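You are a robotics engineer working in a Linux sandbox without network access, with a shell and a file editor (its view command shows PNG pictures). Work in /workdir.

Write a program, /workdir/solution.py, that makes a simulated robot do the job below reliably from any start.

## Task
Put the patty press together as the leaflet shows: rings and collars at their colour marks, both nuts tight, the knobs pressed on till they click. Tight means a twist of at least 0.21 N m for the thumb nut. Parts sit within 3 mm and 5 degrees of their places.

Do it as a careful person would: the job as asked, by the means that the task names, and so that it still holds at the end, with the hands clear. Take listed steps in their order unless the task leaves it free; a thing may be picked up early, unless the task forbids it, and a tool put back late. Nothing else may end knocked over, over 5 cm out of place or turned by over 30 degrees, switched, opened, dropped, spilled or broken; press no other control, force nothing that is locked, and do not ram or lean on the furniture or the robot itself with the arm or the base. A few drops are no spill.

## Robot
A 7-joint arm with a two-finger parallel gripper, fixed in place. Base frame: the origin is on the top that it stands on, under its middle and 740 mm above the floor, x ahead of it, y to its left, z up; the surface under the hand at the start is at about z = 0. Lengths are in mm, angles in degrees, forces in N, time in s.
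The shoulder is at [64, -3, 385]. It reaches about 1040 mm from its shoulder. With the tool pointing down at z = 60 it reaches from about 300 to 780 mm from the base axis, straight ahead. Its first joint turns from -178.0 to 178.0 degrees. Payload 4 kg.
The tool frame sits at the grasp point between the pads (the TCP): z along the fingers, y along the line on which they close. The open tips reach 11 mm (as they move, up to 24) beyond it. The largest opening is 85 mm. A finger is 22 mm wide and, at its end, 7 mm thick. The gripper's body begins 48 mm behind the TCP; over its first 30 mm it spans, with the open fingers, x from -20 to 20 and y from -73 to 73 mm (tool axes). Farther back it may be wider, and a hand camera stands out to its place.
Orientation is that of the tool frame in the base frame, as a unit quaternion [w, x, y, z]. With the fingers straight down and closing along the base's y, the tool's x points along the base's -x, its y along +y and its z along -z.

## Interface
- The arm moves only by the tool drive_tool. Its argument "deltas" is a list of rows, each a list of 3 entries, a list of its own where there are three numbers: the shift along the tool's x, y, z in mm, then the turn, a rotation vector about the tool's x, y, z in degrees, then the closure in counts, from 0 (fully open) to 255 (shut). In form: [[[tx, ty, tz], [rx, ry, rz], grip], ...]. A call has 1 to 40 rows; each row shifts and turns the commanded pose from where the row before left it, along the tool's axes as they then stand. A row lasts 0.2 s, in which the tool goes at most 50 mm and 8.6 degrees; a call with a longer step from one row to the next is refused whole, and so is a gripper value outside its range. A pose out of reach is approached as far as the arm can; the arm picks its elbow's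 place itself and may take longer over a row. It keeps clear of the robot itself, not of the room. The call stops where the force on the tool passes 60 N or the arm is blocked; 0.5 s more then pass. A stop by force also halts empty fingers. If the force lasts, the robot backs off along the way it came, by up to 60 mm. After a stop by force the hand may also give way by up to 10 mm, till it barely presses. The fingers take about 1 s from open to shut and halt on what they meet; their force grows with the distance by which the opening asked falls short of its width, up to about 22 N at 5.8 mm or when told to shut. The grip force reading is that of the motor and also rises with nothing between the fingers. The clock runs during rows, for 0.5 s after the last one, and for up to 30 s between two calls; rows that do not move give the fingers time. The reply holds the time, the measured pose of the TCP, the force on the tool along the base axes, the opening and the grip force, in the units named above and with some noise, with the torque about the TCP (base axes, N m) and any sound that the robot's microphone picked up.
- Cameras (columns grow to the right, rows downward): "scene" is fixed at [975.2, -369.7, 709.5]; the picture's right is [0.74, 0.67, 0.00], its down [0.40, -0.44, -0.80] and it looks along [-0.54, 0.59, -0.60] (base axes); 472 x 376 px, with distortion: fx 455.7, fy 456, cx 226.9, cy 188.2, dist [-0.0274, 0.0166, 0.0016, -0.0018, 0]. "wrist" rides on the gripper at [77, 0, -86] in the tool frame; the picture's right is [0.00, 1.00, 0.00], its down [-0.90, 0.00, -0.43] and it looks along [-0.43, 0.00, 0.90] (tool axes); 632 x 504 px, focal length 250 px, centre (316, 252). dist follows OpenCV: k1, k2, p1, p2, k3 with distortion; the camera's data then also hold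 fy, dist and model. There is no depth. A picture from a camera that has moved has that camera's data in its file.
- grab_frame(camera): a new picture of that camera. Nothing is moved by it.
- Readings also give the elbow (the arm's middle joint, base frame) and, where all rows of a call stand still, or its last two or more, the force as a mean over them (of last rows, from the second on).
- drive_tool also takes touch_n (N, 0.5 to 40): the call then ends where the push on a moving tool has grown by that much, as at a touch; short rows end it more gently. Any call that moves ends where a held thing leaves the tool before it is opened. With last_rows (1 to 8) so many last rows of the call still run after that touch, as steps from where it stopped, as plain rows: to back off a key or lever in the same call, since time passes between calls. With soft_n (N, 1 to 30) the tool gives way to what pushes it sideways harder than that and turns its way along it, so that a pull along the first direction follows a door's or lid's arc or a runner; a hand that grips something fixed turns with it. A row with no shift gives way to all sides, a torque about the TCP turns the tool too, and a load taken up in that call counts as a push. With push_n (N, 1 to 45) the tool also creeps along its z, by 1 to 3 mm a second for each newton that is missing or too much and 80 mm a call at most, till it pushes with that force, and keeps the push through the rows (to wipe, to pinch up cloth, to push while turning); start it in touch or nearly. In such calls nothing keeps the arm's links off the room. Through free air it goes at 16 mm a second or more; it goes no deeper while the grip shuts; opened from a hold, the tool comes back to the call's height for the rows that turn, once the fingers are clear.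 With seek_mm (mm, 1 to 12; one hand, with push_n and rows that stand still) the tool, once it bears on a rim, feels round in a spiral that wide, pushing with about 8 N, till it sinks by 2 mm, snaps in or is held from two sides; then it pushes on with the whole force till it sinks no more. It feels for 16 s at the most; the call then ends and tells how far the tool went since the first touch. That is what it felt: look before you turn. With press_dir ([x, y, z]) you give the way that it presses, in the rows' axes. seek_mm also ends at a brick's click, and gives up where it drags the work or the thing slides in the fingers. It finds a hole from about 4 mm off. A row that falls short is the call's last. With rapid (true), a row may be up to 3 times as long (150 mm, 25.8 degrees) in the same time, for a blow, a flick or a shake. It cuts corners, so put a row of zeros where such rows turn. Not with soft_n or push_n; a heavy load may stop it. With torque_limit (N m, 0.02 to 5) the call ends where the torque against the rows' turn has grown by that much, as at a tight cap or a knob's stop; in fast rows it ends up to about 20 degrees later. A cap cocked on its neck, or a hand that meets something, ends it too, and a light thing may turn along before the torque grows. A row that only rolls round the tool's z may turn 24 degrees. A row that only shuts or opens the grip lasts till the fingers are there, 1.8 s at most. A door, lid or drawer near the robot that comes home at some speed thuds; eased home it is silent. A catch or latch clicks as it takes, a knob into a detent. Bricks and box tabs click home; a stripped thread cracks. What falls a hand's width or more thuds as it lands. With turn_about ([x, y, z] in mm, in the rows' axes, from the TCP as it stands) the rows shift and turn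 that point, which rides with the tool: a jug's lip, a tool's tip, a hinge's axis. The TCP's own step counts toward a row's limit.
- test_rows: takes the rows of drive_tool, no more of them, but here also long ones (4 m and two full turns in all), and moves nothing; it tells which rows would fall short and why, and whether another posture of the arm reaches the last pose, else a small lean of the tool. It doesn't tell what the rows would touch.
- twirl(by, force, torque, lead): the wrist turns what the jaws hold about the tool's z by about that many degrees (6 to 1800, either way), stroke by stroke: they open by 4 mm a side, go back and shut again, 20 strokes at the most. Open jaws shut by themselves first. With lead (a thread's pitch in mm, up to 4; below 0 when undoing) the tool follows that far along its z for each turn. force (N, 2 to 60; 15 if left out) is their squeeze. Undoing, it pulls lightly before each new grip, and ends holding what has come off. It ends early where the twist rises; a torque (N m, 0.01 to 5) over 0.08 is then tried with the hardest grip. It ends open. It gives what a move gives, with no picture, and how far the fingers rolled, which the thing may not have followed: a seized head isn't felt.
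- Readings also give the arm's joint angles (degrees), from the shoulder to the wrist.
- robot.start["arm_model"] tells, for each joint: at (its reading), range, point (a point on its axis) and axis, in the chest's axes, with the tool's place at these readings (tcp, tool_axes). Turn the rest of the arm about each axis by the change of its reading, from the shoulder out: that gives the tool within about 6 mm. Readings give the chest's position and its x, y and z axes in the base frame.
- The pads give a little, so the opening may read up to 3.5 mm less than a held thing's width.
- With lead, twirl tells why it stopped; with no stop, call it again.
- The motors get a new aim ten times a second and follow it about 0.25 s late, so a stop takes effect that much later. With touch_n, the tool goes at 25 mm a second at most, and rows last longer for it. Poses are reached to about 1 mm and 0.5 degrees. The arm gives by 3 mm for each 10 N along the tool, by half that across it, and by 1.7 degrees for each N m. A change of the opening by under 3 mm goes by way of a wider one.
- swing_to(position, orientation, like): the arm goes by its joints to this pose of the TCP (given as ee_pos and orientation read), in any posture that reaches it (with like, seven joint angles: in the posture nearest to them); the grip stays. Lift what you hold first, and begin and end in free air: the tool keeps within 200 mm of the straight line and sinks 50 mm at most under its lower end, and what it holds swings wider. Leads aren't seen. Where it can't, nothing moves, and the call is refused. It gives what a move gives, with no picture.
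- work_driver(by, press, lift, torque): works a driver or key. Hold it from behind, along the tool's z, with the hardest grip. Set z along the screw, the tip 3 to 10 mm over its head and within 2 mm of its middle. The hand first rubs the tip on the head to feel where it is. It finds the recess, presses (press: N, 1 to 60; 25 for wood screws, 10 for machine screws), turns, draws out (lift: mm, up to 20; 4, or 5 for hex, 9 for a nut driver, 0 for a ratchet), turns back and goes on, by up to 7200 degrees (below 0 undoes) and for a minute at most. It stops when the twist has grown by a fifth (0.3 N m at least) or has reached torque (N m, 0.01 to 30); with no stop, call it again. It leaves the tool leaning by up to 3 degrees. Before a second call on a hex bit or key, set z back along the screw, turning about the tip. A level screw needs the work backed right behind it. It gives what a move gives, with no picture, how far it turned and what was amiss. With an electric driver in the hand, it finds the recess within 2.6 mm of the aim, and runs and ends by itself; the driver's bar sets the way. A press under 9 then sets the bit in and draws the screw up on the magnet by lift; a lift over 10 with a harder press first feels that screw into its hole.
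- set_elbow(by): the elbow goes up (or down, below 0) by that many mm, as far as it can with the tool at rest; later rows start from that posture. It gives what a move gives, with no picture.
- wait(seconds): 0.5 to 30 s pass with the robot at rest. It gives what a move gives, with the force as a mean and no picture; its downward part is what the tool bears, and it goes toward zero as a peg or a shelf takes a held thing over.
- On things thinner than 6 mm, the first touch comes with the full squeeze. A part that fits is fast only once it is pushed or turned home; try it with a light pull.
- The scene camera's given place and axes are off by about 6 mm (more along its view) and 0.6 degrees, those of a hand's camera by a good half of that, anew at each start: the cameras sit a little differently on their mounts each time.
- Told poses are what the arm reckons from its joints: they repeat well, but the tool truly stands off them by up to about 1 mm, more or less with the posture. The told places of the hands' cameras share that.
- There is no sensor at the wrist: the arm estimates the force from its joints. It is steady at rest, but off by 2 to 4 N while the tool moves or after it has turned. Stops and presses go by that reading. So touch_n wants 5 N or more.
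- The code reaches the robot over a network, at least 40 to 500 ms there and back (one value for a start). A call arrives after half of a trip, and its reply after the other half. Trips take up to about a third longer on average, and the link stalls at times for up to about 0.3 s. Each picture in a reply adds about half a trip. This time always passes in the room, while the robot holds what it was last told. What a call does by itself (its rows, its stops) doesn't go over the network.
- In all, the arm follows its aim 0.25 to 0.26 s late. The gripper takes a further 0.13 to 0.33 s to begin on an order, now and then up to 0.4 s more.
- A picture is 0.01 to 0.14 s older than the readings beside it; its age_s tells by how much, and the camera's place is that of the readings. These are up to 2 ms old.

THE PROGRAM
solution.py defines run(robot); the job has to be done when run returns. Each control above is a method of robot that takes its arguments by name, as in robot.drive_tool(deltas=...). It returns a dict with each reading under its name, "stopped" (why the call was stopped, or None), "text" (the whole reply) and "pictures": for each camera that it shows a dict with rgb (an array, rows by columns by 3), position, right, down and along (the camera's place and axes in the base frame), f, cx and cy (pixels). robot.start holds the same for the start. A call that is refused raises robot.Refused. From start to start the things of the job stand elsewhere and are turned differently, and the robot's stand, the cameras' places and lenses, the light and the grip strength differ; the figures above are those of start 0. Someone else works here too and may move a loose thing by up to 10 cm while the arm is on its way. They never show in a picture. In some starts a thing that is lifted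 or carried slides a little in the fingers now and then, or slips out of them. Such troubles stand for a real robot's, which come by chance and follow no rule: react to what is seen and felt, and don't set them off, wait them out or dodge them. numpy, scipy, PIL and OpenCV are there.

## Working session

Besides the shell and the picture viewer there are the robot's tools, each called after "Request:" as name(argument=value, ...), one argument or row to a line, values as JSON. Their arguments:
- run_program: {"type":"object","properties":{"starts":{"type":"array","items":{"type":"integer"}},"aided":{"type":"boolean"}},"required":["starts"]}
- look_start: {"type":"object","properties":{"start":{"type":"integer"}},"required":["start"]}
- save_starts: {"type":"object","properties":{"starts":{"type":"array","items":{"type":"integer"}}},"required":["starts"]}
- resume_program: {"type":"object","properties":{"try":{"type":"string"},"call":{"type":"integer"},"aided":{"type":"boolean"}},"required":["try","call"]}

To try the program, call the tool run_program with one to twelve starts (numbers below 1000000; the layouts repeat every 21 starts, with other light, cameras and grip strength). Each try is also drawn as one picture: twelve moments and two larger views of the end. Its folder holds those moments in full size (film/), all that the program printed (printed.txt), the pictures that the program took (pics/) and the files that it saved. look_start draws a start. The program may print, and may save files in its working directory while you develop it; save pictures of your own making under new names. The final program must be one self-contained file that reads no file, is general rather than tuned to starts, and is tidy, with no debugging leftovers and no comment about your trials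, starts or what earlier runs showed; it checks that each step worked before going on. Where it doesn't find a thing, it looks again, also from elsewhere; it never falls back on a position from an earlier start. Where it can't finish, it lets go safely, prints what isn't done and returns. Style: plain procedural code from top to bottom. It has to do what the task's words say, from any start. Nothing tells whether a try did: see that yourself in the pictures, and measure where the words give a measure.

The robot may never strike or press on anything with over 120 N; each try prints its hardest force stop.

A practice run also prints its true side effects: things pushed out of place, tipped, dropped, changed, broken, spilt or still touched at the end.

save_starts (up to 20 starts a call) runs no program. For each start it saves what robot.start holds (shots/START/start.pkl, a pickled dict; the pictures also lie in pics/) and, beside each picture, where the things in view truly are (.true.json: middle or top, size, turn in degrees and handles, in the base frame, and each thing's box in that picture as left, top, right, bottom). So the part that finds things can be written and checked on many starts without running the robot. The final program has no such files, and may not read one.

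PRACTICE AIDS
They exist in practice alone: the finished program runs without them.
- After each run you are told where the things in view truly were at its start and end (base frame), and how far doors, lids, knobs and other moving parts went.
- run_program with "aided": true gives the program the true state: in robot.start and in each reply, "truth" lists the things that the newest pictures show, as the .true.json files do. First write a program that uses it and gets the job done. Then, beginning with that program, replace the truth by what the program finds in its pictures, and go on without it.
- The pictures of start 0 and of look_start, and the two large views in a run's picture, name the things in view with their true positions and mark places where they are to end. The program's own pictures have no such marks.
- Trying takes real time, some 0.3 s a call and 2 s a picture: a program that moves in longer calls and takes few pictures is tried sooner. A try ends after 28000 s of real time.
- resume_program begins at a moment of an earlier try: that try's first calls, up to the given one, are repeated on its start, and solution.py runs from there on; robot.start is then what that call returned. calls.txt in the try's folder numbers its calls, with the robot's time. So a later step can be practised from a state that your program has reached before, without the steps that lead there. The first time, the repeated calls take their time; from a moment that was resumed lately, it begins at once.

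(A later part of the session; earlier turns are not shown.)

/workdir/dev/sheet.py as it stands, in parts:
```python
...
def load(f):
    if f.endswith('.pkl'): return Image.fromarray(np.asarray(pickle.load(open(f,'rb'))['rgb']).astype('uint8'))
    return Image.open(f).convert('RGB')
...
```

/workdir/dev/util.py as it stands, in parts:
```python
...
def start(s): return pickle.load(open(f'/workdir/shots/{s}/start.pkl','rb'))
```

View /workdir/start0/pics/000_scene.png

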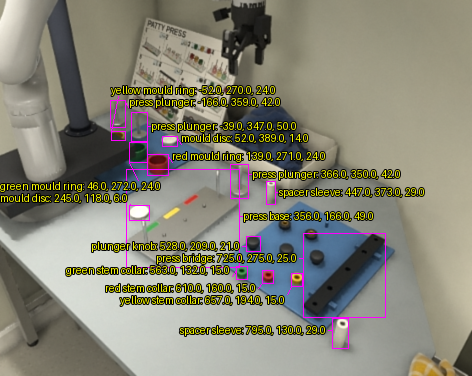

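View /workdir/start0/pics/000_wrist.png

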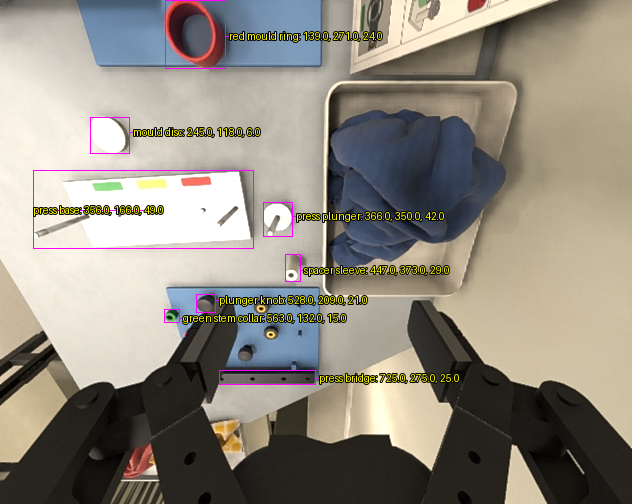

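```bash
cd /workdir && cat runs/010_start0/printed.txt | cut -c1-260 | head -90; ls pics; cat dev/t2.py; cat shots/0/pics/*scene*.true.json | head -60
```

```text
nut0 grip t 352.7 p [539.1, 309.4, 38.7] F [0.6, -0.2, 1.6] T [0.33, -0.18, -0.31] w 29.0 21.4  
nut0 down t 362.0 p [349.1, 285.5, 120.2] F [-2.0, -1.3, 6.6] T [-0.11, -0.08, 0.2] w 28.7 21.7  
     ([-0.0, -0.1, -0.6], [-0.24, -0.09, -0.18])
tw0 t 385.4 p [349.1, 285.6, 118.8] F [-0.3, 0.9, -0.6] T [0.02, 0.01, -0.04] w 43.9 0.0  {'fingers rolled': 360.0, 'strokes': 3}
     ['elbow: [173.0, 269.1, 688.0]', 'fingers rolled: 360.0', 'strokes: 3']
[68.5, 43.4, 35.1, 115.2, -43.5, 35.3, -90.1]
tw1 t 445.7 p [349.3, 285.6, 115.9] F [-1.0, 0.6, 0.0] T [0.01, -0.17, 0.05] w 43.9 0.0  {'fingers rolled': 720.0, 'strokes': 6}
     ['elbow: [191.1, 252.9, 695.2]', 'fingers rolled: 720.0', 'strokes: 6']
[63.8, 42.2, 28.5, 115.3, -38.4, 31.9, -95.1]
tw2 t 508.6 p [349.5, 285.8, 114.1] F [1.4, -2.1, -4.2] T [0.03, 0.42, 0.11] w 43.9 0.0  {'fingers rolled': 810.0, 'strokes': 6}
     ['elbow: [141.2, 308.9, 659.1]', 'fingers rolled: 810.0', 'strokes: 6']
[76.7, 48.7, 48.2, 115.8, -56.1, 42.2, -170.1]
nut1 grip t 523.2 p [603.3, 322.7, 38.7] F [-3.3, 0.2, 1.1] T [0.16, -0.72, 0.0] w 29.7 22.3  
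nut1 down t 534.0 p [362.5, 46.4, 120.5] F [0.8, -0.7, -0.4] T [0.21, 0.0, -0.07] w 29.7 21.4 stopped in row 6: the force on the tool changed by as much a 
     ([0.1, 0.5, -0.3], [-0.16, -0.0, 0.06])
tw3 t 600.0 p [362.5, 46.5, 117.1] F [4.4, -2.9, -6.0] T [-0.01, 0.97, -0.02] w 44.9 0.0  {'fingers rolled': 1030.0, 'strokes': 6}
     ['elbow: [274.1, 198.0, 689.0]', 'fingers rolled: 1030.0', 'strokes: 6']
[44.2, 43.1, 50.6, 134.8, -69.0, 34.5, -155.0]
collar0 grip t 615.7 p [609.1, 159.6, 36.0] F [-0.4, -0.6, 0.8] T [0.28, -0.28, 0.1] w 21.1 21.7  
collar0 down t 625.7 p [352.2, 233.8, 110.4] F [-0.2, 0.7, 2.2] T [-0.25, -0.08, 0.12] w 21.1 21.5 stopped in row 12: the force on the tool changed by as much  
     ([0.2, 0.1, 0.1], [0.0, -0.16, -0.18])
collar1 grip t 636.6 p [655.8, 193.4, 36.4] F [-1.4, 1.5, 2.3] T [-0.13, -0.41, -0.11] w 22.1 21.4  
collar1 down t 647.3 p [356.2, 165.9, 110.7] F [-1.0, 2.4, 1.1] T [-0.39, -0.29, 0.09] w 22.1 22.2 stopped in row 12: the force on the tool changed by as much  
     ([0.4, 0.1, 0.4], [0.08, -0.08, -0.18])
knob0 grip t 658.9 p [527.2, 208.5, 43.8] F [-0.6, 3.4, -0.1] T [-0.6, -0.3, -0.09] w 30.7 22.3  
knob0 down t 668.4 p [352.3, 233.6, 133.8] F [-0.4, 0.6, 0.1] T [-0.01, 0.03, 0.0] w 30.7 21.7 stopped in row 8: the force on the tool changed by as much a {'heard': 'snap'}
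     ([0.3, -0.1, 2.1], [-0.16, -0.0, -0.26])
press t 669.6 p [352.3, 233.7, 133.8] F [-0.2, 0.3, 2.3] T [0.03, 0.09, -0.02] w 30.7 22.0  
press t 670.9 p [352.6, 233.9, 133.7] F [-1.2, -0.6, 7.3] T [-0.02, 0.05, 0.0] w 30.7 22.2  
SHORT ['elbow: [253.9, 145.9, 728.0]', "joints allow a turn about the tool's z of: [300.0, -190.0]", 'chest position: [0.1, 0.1, 384.9]', 'chest axes: [[1.0, 0.0, 0.0001], [0.0, 1.0, 0.0001], [-0.0001, -0.0001, 1.0]]', 'hardest press of base, trunk or arm so f
press t 672.1 p [352.6, 233.9, 133.7] F [-1.1, 0.1, 9.4] T [-0.05, 0.07, 0.04] w 30.7 21.6  
press t 673.3 p [352.7, 234.2, 133.7] F [-1.6, -0.7, 14.0] T [-0.05, 0.11, 0.05] w 30.7 21.9  
SHORT ['elbow: [254.9, 146.0, 728.1]', "joints allow a turn about the tool's z of: [300.0, -190.0]", 'chest position: [-0.0, 0.1, 384.9]', 'chest axes: [[1.0, 0.0, 0.0002], [0.0, 1.0, 0.0001], [-0.0002, -0.0001, 1.0]]', 'hardest press of base, trunk or arm so 
press t 674.5 p [353.0, 234.6, 133.7] F [-1.3, -1.1, 16.5] T [-0.15, 0.25, 0.02] w 30.7 21.4  
press t 675.7 p [353.0, 234.9, 133.5] F [-1.3, -0.7, 20.2] T [-0.09, 0.29, -0.01] w 30.7 21.8  
press t 677.0 p [353.3, 235.2, 133.4] F [-2.0, -0.9, 22.0] T [-0.05, 0.22, 0.02] w 30.7 21.9  
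SHORT ['elbow: [255.0, 146.1, 728.0]', "joints allow a turn about the tool's z of: [300.0, -190.0]", 'chest position: [-0.0, -0.0, 384.9]', 'chest axes: [[1.0, 0.0, 0.0003], [0.0, 1.0, 0.0002], [-0.0003, -0.0002, 1.0]]', 'hardest press of base, trunk or arm so
press t 678.2 p [353.5, 235.3, 133.3] F [-2.8, -1.4, 24.1] T [-0.05, 0.2, -0.02] w 30.7 21.9  
pull t 679.7 p [353.5, 235.4, 133.3] F [-2.0, -0.9, 19.8] T [-0.02, 0.19, -0.02] w 30.7 21.9  
SHORT ['elbow: [254.0, 146.0, 728.0]', "joints allow a turn about the tool's z of: [300.0, -190.0]", 'chest position: [-0.0, 0.1, 384.9]', 'chest axes: [[1.0, 0.0, 0.0002], [0.0, 1.0, 0.0001], [-0.0002, -0.0001, 1.0]]', 'hardest press of base, trunk or arm so 
pull t 680.9 p [353.4, 235.4, 133.3] F [-1.2, -0.3, 14.8] T [0.0, 0.19, -0.09] w 30.7 21.4  
pull t 682.1 p [353.2, 235.2, 133.4] F [0.1, 0.3, 7.5] T [0.08, 0.12, -0.08] w 30.7 21.5  
SHORT ['elbow: [254.0, 145.9, 728.9]', "joints allow a turn about the tool's z of: [300.0, -190.0]", 'chest position: [0.1, 0.1, 384.9]', 'chest axes: [[1.0, 0.0, 0.0], [0.0, 1.0, 0.0], [0.0, 0.0, 1.0]]', 'hardest press of base, trunk or arm so far: 82 N', 'st
pull t 683.3 p [353.0, 234.8, 133.5] F [1.5, 0.9, 2.5] T [0.07, 0.17, -0.07] w 30.7 21.3  
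pull t 684.6 p [352.1, 233.4, 133.7] F [1.5, 1.5, -2.0] T [-0.13, 0.2, 0.06] w 30.7 21.9  
pull t 685.8 p [352.0, 233.5, 136.6] F [0.3, 1.1, -3.6] T [-0.23, 0.04, -0.11] w 30.7 22.2  
knob1 grip t 696.3 p [595.0, 239.1, 44.0] F [-1.8, 2.8, 0.2] T [-0.19, -0.39, -0.07] w 30.4 21.6  
knob1 down t 706.2 p [355.8, 165.9, 133.9] F [0.3, -0.3, 1.0] T [0.02, 0.1, 0.07] w 30.4 21.5 stopped in row 8: the force on the tool changed by as much a {'heard': 'snap'}
     ([0.0, 0.1, 2.2], [-0.0, 0.16, -0.1])
press t 707.4 p [355.9, 166.0, 133.9] F [0.6, -0.5, 2.3] T [0.03, 0.19, 0.04] w 30.4 22.1  
press t 708.6 p [356.1, 166.1, 133.8] F [0.0, -0.7, 7.5] T [0.0, 0.2, 0.03] w 30.4 22.0  
SHORT ['elbow: [264.9, 102.9, 738.1]', "joints allow a turn about the tool's z of: [310.0, -180.0]", 'chest position: [0.1, 0.1, 384.9]', 'chest axes: [[1.0, 0.0, 0.0001], [0.0, 1.0, 0.0001], [-0.0001, -0.0001, 1.0]]', 'hardest press of base, trunk or arm so f
press t 709.9 p [356.1, 166.0, 133.7] F [0.5, 0.1, 9.0] T [-0.02, 0.22, 0.08] w 30.4 22.2  
press t 711.1 p [356.6, 166.1, 133.8] F [-0.3, -0.4, 13.6] T [-0.04, 0.25, 0.09] w 30.4 21.9  
SHORT ['elbow: [264.9, 103.1, 737.2]', "joints allow a turn about the tool's z of: [310.0, -180.0]", 'chest position: [-0.0, 0.1, 384.9]', 'chest axes: [[1.0, 0.0, 0.0002], [0.0, 1.0, 0.0001], [-0.0002, -0.0001, 1.0]]', 'hardest press of base, trunk or arm so 
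press t 712.3 p [357.0, 166.2, 133.7] F [-0.6, -1.0, 16.3] T [0.03, 0.22, 0.08] w 30.4 21.7  
press t 713.6 p [357.2, 166.8, 133.5] F [0.2, -2.8, 20.5] T [0.23, 0.14, 0.07] w 30.4 21.4  
press t 715.0 p [357.7, 166.9, 133.3] F [-0.6, -1.8, 22.5] T [0.07, 0.18, 0.07] w 30.4 21.5  
press t 716.2 p [357.6, 167.2, 131.7] F [-0.9, -3.0, 22.4] T [0.18, 0.14, 0.06] w 30.0 21.2  
pull t 717.7 p [357.7, 167.2, 131.7] F [-1.2, -1.6, 18.5] T [0.1, 0.16, 0.13] w 30.0 22.0  
pull t 718.9 p [357.6, 167.1, 131.8] F [-0.5, -0.9, 11.1] T [0.19, 0.05, 0.1] w 30.0 21.7  
SHORT ['elbow: [267.0, 102.9, 735.9]', "joints allow a turn about the tool's z of: [310.0, -180.0]", 'chest position: [0.1, 0.1, 384.9]', 'chest axes: [[1.0, 0.0, 0.0001], [0.0, 1.0, 0.0], [-0.0001, 0.0, 1.0]]', 'hardest press of base, trunk or arm so far: 82 
pull t 720.2 p [357.5, 166.9, 131.9] F [0.5, 0.0, 5.6] T [0.15, 0.01, 0.07] w 30.0 21.8  
pull t 721.4 p [356.3, 165.6, 132.1] F [1.5, 0.2, -0.1] T [0.06, 0.07, -0.06] w 30.0 21.5  
SHORT ['elbow: [265.0, 102.1, 738.1]', "joints allow a turn about the tool's z of: [310.0, -180.0]", 'chest position: [0.1, 0.1, 384.9]', 'chest axes: [[1.0, 0.0, 0.0], [0.0, 1.0, 0.0], [0.0, 0.0, 1.0]]', 'hardest press of base, trunk or arm so far: 82 N', 'st
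pull t 722.6 p [355.5, 165.6, 134.1] F [0.2, 0.1, -3.4] T [0.06, 0.05, -0.08] w 30.0 21.9  
pull t 723.9 p [355.8, 165.8, 136.6] F [0.9, -0.3, -3.4] T [0.1, 0.25, -0.02] w 30.0 22.2  
a.png
b.png
c.png
scenes0.png
scenes1.png
from lib import *
t=time.time();V=[oldview(f) for f in sorted(glob.glob('../runs/006_start0/v*.pkl'))];print(time.time()-t)
base=(np.array([358.,164,0]),turn(UP*-87))
for vs in ([1,2,3,4],[0,1,2,3,4,26]):
    state.mount=(np.array([76.6,0,-86.6]),CAM_AX)
    t=time.time();b,=calibrate([V[k] for k in vs],[('base',base,[9,9,0,0,0,9])]);print(time.time()-t,state.mount[0],turn_vector(state.mount[1]@CAM_AX.T),b[0],turn_vector(b[1]),support(V[:5],'base',None,b))
V+=[oldview(f) for f in sorted(glob.glob('../runs/009_start0/disc?_0.pkl'))]
T=[('disc','pale',245,118,0),('disc','pale',52,389,8),('ring','red',139,271,8),('plunger','pale',366,350,0),('plunger','pale',-39,347,8),('sleeve','pale',447,373,0),('collar','red',610,160,8),('nut','black',540,310,8),('nut','black',604,323,8),('knob','black',596,240,8),('knob','black',528,209,8),('bridge','black',725,275,20)]
ims=[];F=[]
for k,c,*p in T:
    pose=(np.array(p,float),turn(UP*90))
    vs=[v for v in V if shows(v,middle_of(k,pose)[None])[0] and length(camera_of(v)[0]-pose[0])<330]
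    t=time.time();pose=fit(vs,k,pose,[5,5,5,9,9,9]);print(k,len(vs),pose[0],pose[1][:,2]*57,round(support(vs,k,c,pose),2),round(time.time()-t,2))
    vs.sort(key=lambda v:length(camera_of(v)[0]-pose[0]));ims+=[crop(v,k,pose) for v in (vs[0],min(vs,key=lambda v:unit(camera_of(v)[0]-pose[0])[2]))]
    F.append((k,pose,vs,p))
sheet(ims)
# per-circle residual in (dr,dh)
for k,pose,vs,p in F:
    if k=='bridge':continue
    pose=fit(vs,k,(np.r_[pose[0][:2],p[2]],LEVEL),[5,5,0,0,0,0])
    P,G,d,w=map(np.concatenate,zip(*[nearest_edges(v,k,pose,2) for v in vs]));L=P-pose[0];r=length(L[:,:2]);out=[]
    for R,h in SHAPES[k]['rims']+SHAPES[k]['soft']:
        m=(abs(r-R)<.01)&(abs(L[:,2]-h)<.01)
        if m.sum()>10:
            s=robust_solve(np.c_[dot(G[m,:2],L[m,:2])/R,G[m,2]],d[m],w[m],1,np.ones(2)*.1,0);out.append(f'({R},{h})->({R+s[0]:.1f},{h+s[1]:.1f}) w{w[m].mean():.2f}')
    print(k,*out)
{"time_s": 0.0, "things": [{"name": "press base", "centre": [356.0, 166.0, 49.0], "size": [270.0, 110.0, 97.0], "yaw": -87.0, "tilt": 0, "foot_top_z": [0.0, 97.0], "box": [126, 169, 239, 267]}, {"name": "red mould ring", "centre": [139.0, 271.0, 24.0], "size": [56.0, 56.0, 32.0], "yaw": -1.0, "tilt": 0, "foot_top_z": [8.0, 40.0], "box": [147, 154, 168, 175]}, {"name": "press plunger", "centre": [-166.0, 359.0, 42.0], "size": [46.0, 46.0, 84.0], "yaw": -4.0, "tilt": 0, "foot_top_z": [0.0, 84.0], "box": [110, 100, 125, 127]}, {"name": "red stem collar", "centre": [610.0, 160.0, 15.0], "size": [22.0, 22.0, 14.0], "yaw": 124.0, "tilt": 0, "foot_top_z": [8.0, 22.0], "box": [262, 270, 273, 283]}, {"name": "mould disc", "centre": [245.0, 118.0, 6.0], "size": [46.0, 46.0, 11.0], "yaw": 39.0, "tilt": 0, "foot_top_z": [0.0, 11.0], "box": [129, 205, 149, 220]}, {"name": "yellow mould ring", "centre":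 [-52.0, 270.0, 24.0], "size": [56.0, 56.0, 32.0], "yaw": 0.0, "tilt": 0, "foot_top_z": [8.0, 40.0], "box": [111, 131, 125, 140]}, {"name": "press plunger", "centre": [-39.0, 347.0, 50.0], "size": [46.0, 46.0, 84.0], "yaw": 130.0, "tilt": 0, "foot_top_z": [8.0, 92.0], "box": [131, 112, 147, 141]}, {"name": "yellow stem collar", "centre": [657.0, 194.0, 15.0], "size": [22.0, 22.0, 14.0], "yaw": 75.0, "tilt": 0, "foot_top_z": [8.0, 22.0], "box": [291, 273, 302, 286]}, {"name": "mould disc", "centre": [52.0, 389.0, 14.0], "size": [46.0, 46.0, 11.0], "yaw": -82.0, "tilt": 0, "foot_top_z": [8.0, 19.0], "box": [162, 136, 177, 146]}, {"name": "green mould ring", "centre": [46.0, 272.0, 24.0], "size": [56.0, 56.0, 32.0], "yaw": -114.0, "tilt": 0, "foot_top_z": [8.0, 40.0], "box": [129, 142, 147, 162]}, {"name": "press plunger", "centre": [366.0, 350.0, 42.0], "size": [46.0, 46.0, 84.0], "yaw": -177.0, "tilt": 0, "foot_top_z": [0.0, 84.0], "box": [230, 164, 248, 198]}, {"name": "green stem collar", "centre": [563.0, 132.0, 15.0], "size": [22.0, 22.0, 14.0], "yaw": 2.0, "tilt": 0, "foot_top_z": [8.0, 22.0], "box": [236, 266, 247, 279]}, {"name": "spacer sleeve", "centre": [447.0, 373.0, 29.0], "size": [20.0, 20.0, 58.0], "yaw": -168.0, "tilt": 0, "foot_top_z": [0.0, 58.0], "box": [266, 181, 275, 204]}, {"name": "spacer sleeve", "centre": [795.0, 130.0, 29.0], "size": [20.0, 20.0, 58.0], "yaw": 76.0, "tilt": 0, "foot_top_z": [0.0, 58.0], "box": [332, 318, 348, 348]}, {"name": "press bridge", "centre": [725.0, 275.0, 25.0], "size": [270.0, 32.0, 10.0], "yaw": 90.0, "tilt": 0, "foot_top_z": [20.0, 30.0], "box": [303, 233, 385, 317]}, {"name": "plunger knob", "centre": [528.0, 209.0, 21.0], "size": [31.0, 31.0, 25.0], "yaw": -107.0, "tilt": 0, "foot_top_z": [8.0, 33.0], "box": [246, 236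, 260, 251]}]}
```

View /workdir/pics/scenes0.png

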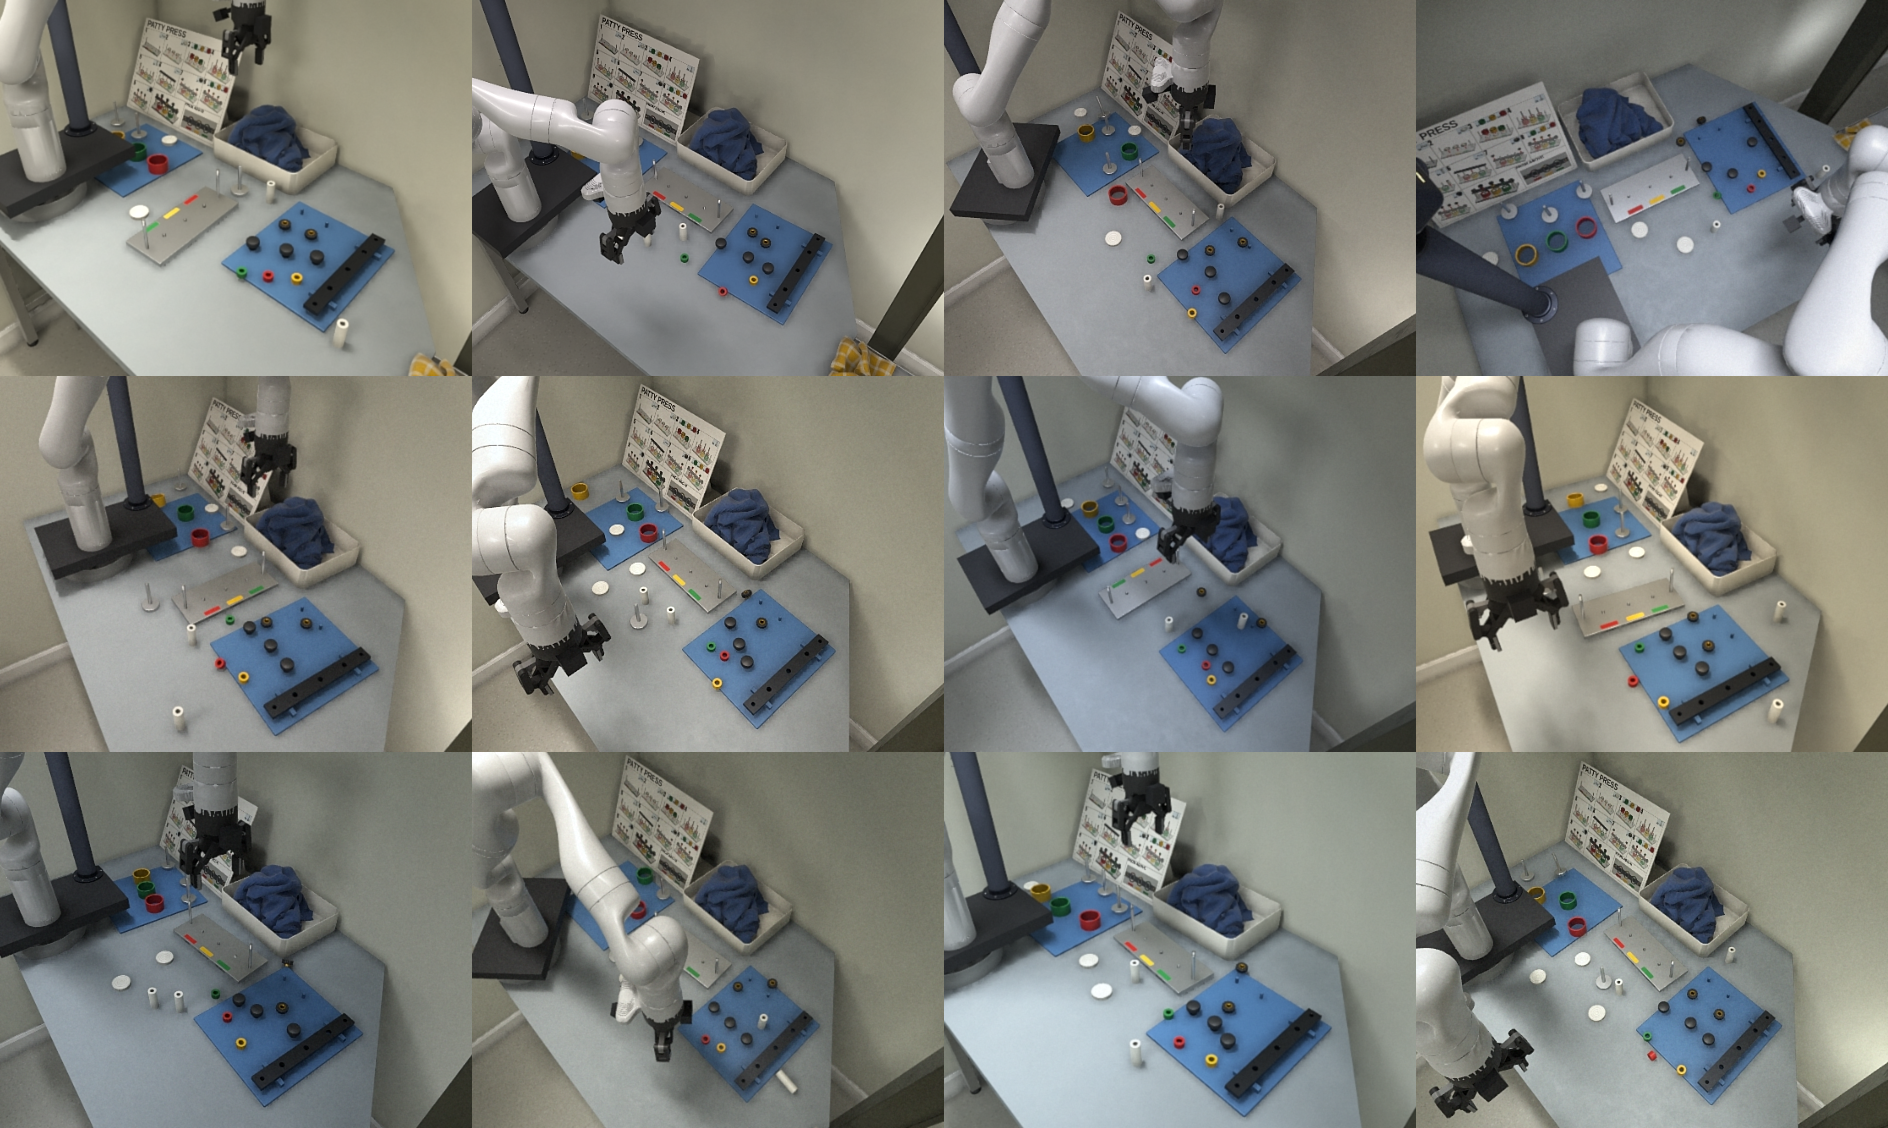

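View /workdir/pics/scenes1.png

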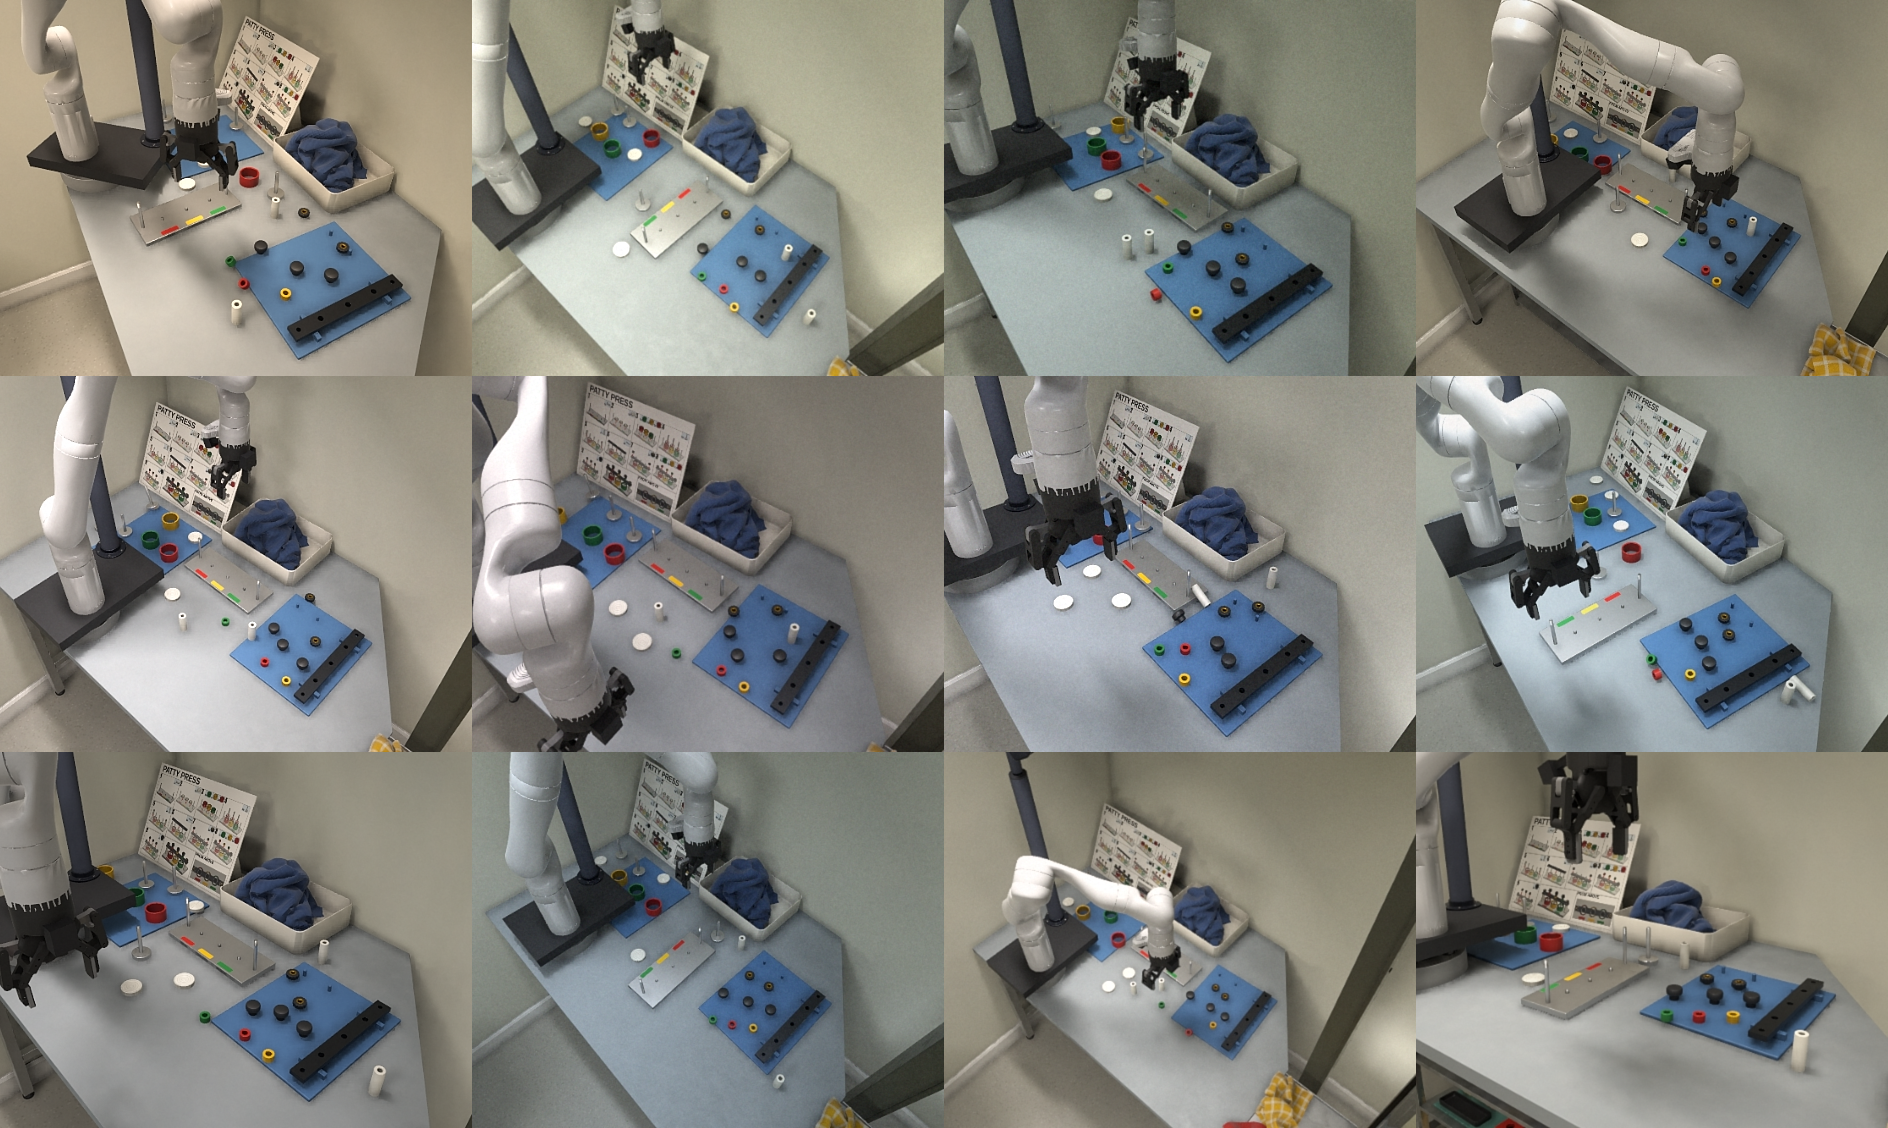

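```bash
cd /workdir && cat > solution.py <<'EOF'
import time, os
def run(robot):
    t=time.time()
    r=robot.grab_frame(camera='wrist')
    print([k for k in r], {k:(v if k!='rgb' else 0) for k,v in r['pictures']['wrist'].items()})
    robot.wait(seconds=30)
    print('real', round(t%10000,1), round(time.time()%10000,1), os.cpu_count())
EOF
python3 - <<'EOF'
import pickle,json,glob,numpy as np
for s in range(21):
    d=pickle.load(open(f'/workdir/shots/{s}/start.pkl','rb'))
    T={}
    for f in glob.glob(f'/workdir/shots/{s}/pics/*.true.json'):
        for t in json.load(open(f))['things']: T[(t['name'],tuple(t['centre']))]=t
    b=[t for t in T.values() if t['name']=='press base'][0]
    c=np.array(b['centre'][:2]);a=np.radians(b['yaw']);u=np.array([np.cos(a),np.sin(a)])
    print(s,d['chest position'],d['ee_pos'],c,b['yaw'],[round(np.linalg.norm(c+k*u-[60,0])) for k in (-120,0,120)],[ (t['name'][-7:],t['centre'][:2]) for t in T.values() if np.degrees(np.arctan2(t['centre'][1],t['centre'][0]-60))>125])
print(d['arm_model'])
EOF
grep -n "like\|swivel" runs/008_start0/printed.txt | head
```

```text
0 [0.1, 0.1, 384.9] [322.3, 414.9, 313.7] [356. 166.] -87.0 [407, 339, 306] []
1 [0.0, -0.2, 384.9] [495.6, 0.8, 325.3] [335. 355.] 0.0 [387, 449, 531] []
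2 [0.2, -0.0, 384.8] [543.0, -22.0, 343.1] [488.  14.] -45.0 [357, 428, 518] []
3 [-0.1, -0.1, 384.8] [542.6, 37.7, 310.5] [335. 355.] 0.0 [387, 449, 531] []
4 [0.2, -0.1, 384.8] [300.4, 389.2, 266.6] [331. 250.] 91.0 [302, 369, 457] [('plunger', [-221.0, 389.0]), ('ld ring', [-155.0, 268.0])]
5 [-0.2, 0.1, 384.8] [538.8, -71.4, 281.7] [335. 355.] 0.0 [387, 449, 531] [('ld ring', [-193.0, 299.0])]
6 [0.1, 0.1, 384.7] [427.4, 286.1, 337.9] [258. 281.] -92.0 [449, 344, 252] [('ld disc', [-193.0, 260.0])]
7 [-0.1, 0.0, 384.8] [542.9, -19.9, 270.6] [351. 262.] 84.0 [313, 392, 487] []
8 [0.2, -0.0, 384.6] [465.6, 280.2, 336.8] [341. 367.] 7.0 [388, 462, 553] []
9 [-0.0, 0.1, 384.7] [485.2, -330.4, 243.0] [496.  18.] -40.0 [357, 436, 531] []
10 [0.0, -0.0, 384.8] [282.6, 384.2, 302.5] [346. 372.] -5.0 [417, 469, 543] [('ld disc', [-175.0, 310.0])]
11 [-0.1, 0.2, 384.9] [525.1, -138.7, 314.7] [339. 369.] -5.0 [412, 463, 536] [('plunger', [-177.0, 294.0])]
12 [-0.3, 0.1, 385.0] [241.8, 420.6, 244.1] [105. 320.] 139.0 [277, 323, 401] [('plunger', [-310.0, 73.0]), ('plunger', [-321.0, 327.0])]
13 [0.2, -0.1, 384.7] [144.8, 436.4, 318.0] [365. 282.] -93.0 [508, 415, 340] []
14 [-0.0, -0.0, 384.9] [359.5, 320.4, 252.8] [339. 384.] 5.0 [406, 475, 561] [('plunger', [-180.0, 288.0])]
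15 [-0.2, -0.2, 384.6] [536.3, 87.4, 306.1] [235. 305.] 0.0 [310, 352, 424] [('plunger', [-267.0, 381.0]), ('ld ring', [-152.0, 270.0])]
16 [-0.1, -0.1, 384.6] [213.4, 405.1, 332.0] [220. 374.] -2.0 [380, 407, 464] [('plunger', [-162.0, 295.0])]
17 [-0.1, -0.1, 384.9] [570.1, -114.2, 281.4] [332. 382.] -4.0 [419, 469, 541] []
18 [0.0, 0.0, 384.8] [539.8, 64.9, 321.8] [335. 355.] 0.0 [387, 449, 531] []
19 [0.1, -0.1, 384.8] [543.7, -5.0, 283.0] [403. 133.] -87.0 [421, 368, 350] []
20 [0.1, 0.0, 384.6] [522.0, -149.9, 272.1] [335. 305.] 0.0 [342, 411, 499] [('ld ring', [-173.0, 289.0])]
{'at': [7.93, 35.39, 41.93, 91.31, -25.57, 63.33, -139.51], 'range': [[-175.0, 175.0], [-126.0, 126.0], [-175.0, 175.0], [2.0, 145.0], [-175.0, 175.0], [-117.0, 117.0], [-175.0, 175.0]], 'point': [[60.0, 0.0, -128.3], [60.7, -5.3, 0.0], [182.3, 5.2, 171.6], [305.7, 27.1, 340.6], [450.2, -88.6, 244.5], [522.3, -149.9, 196.9], [522.1, -149.9, 29.4]], 'axis': [[0.0, 0.0, 1.0], [-0.1379, 0.9904, 0.0], [-0.5736, -0.0799, -0.8153], [0.437, 0.8119, -0.387], [-0.6795, 0.5799, 0.4494], [0.6486, 0.7612, -0.0015], [0.0014, 0.0008, 1.0]], 'slides': [False, False, False, False, False, False, False], 'tcp': [521.9, -150.0, -112.6], 'tool_axes': [[-1.0, -0.001, 0.0014], [-0.001, 1.0, -0.0008], [-0.0014, -0.0008, -1.0]]}
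19:    r = note(S['robot'].swing_to(position=[float(x) for x in p], orientation=R_quat(R), like=q.tolist()))
```

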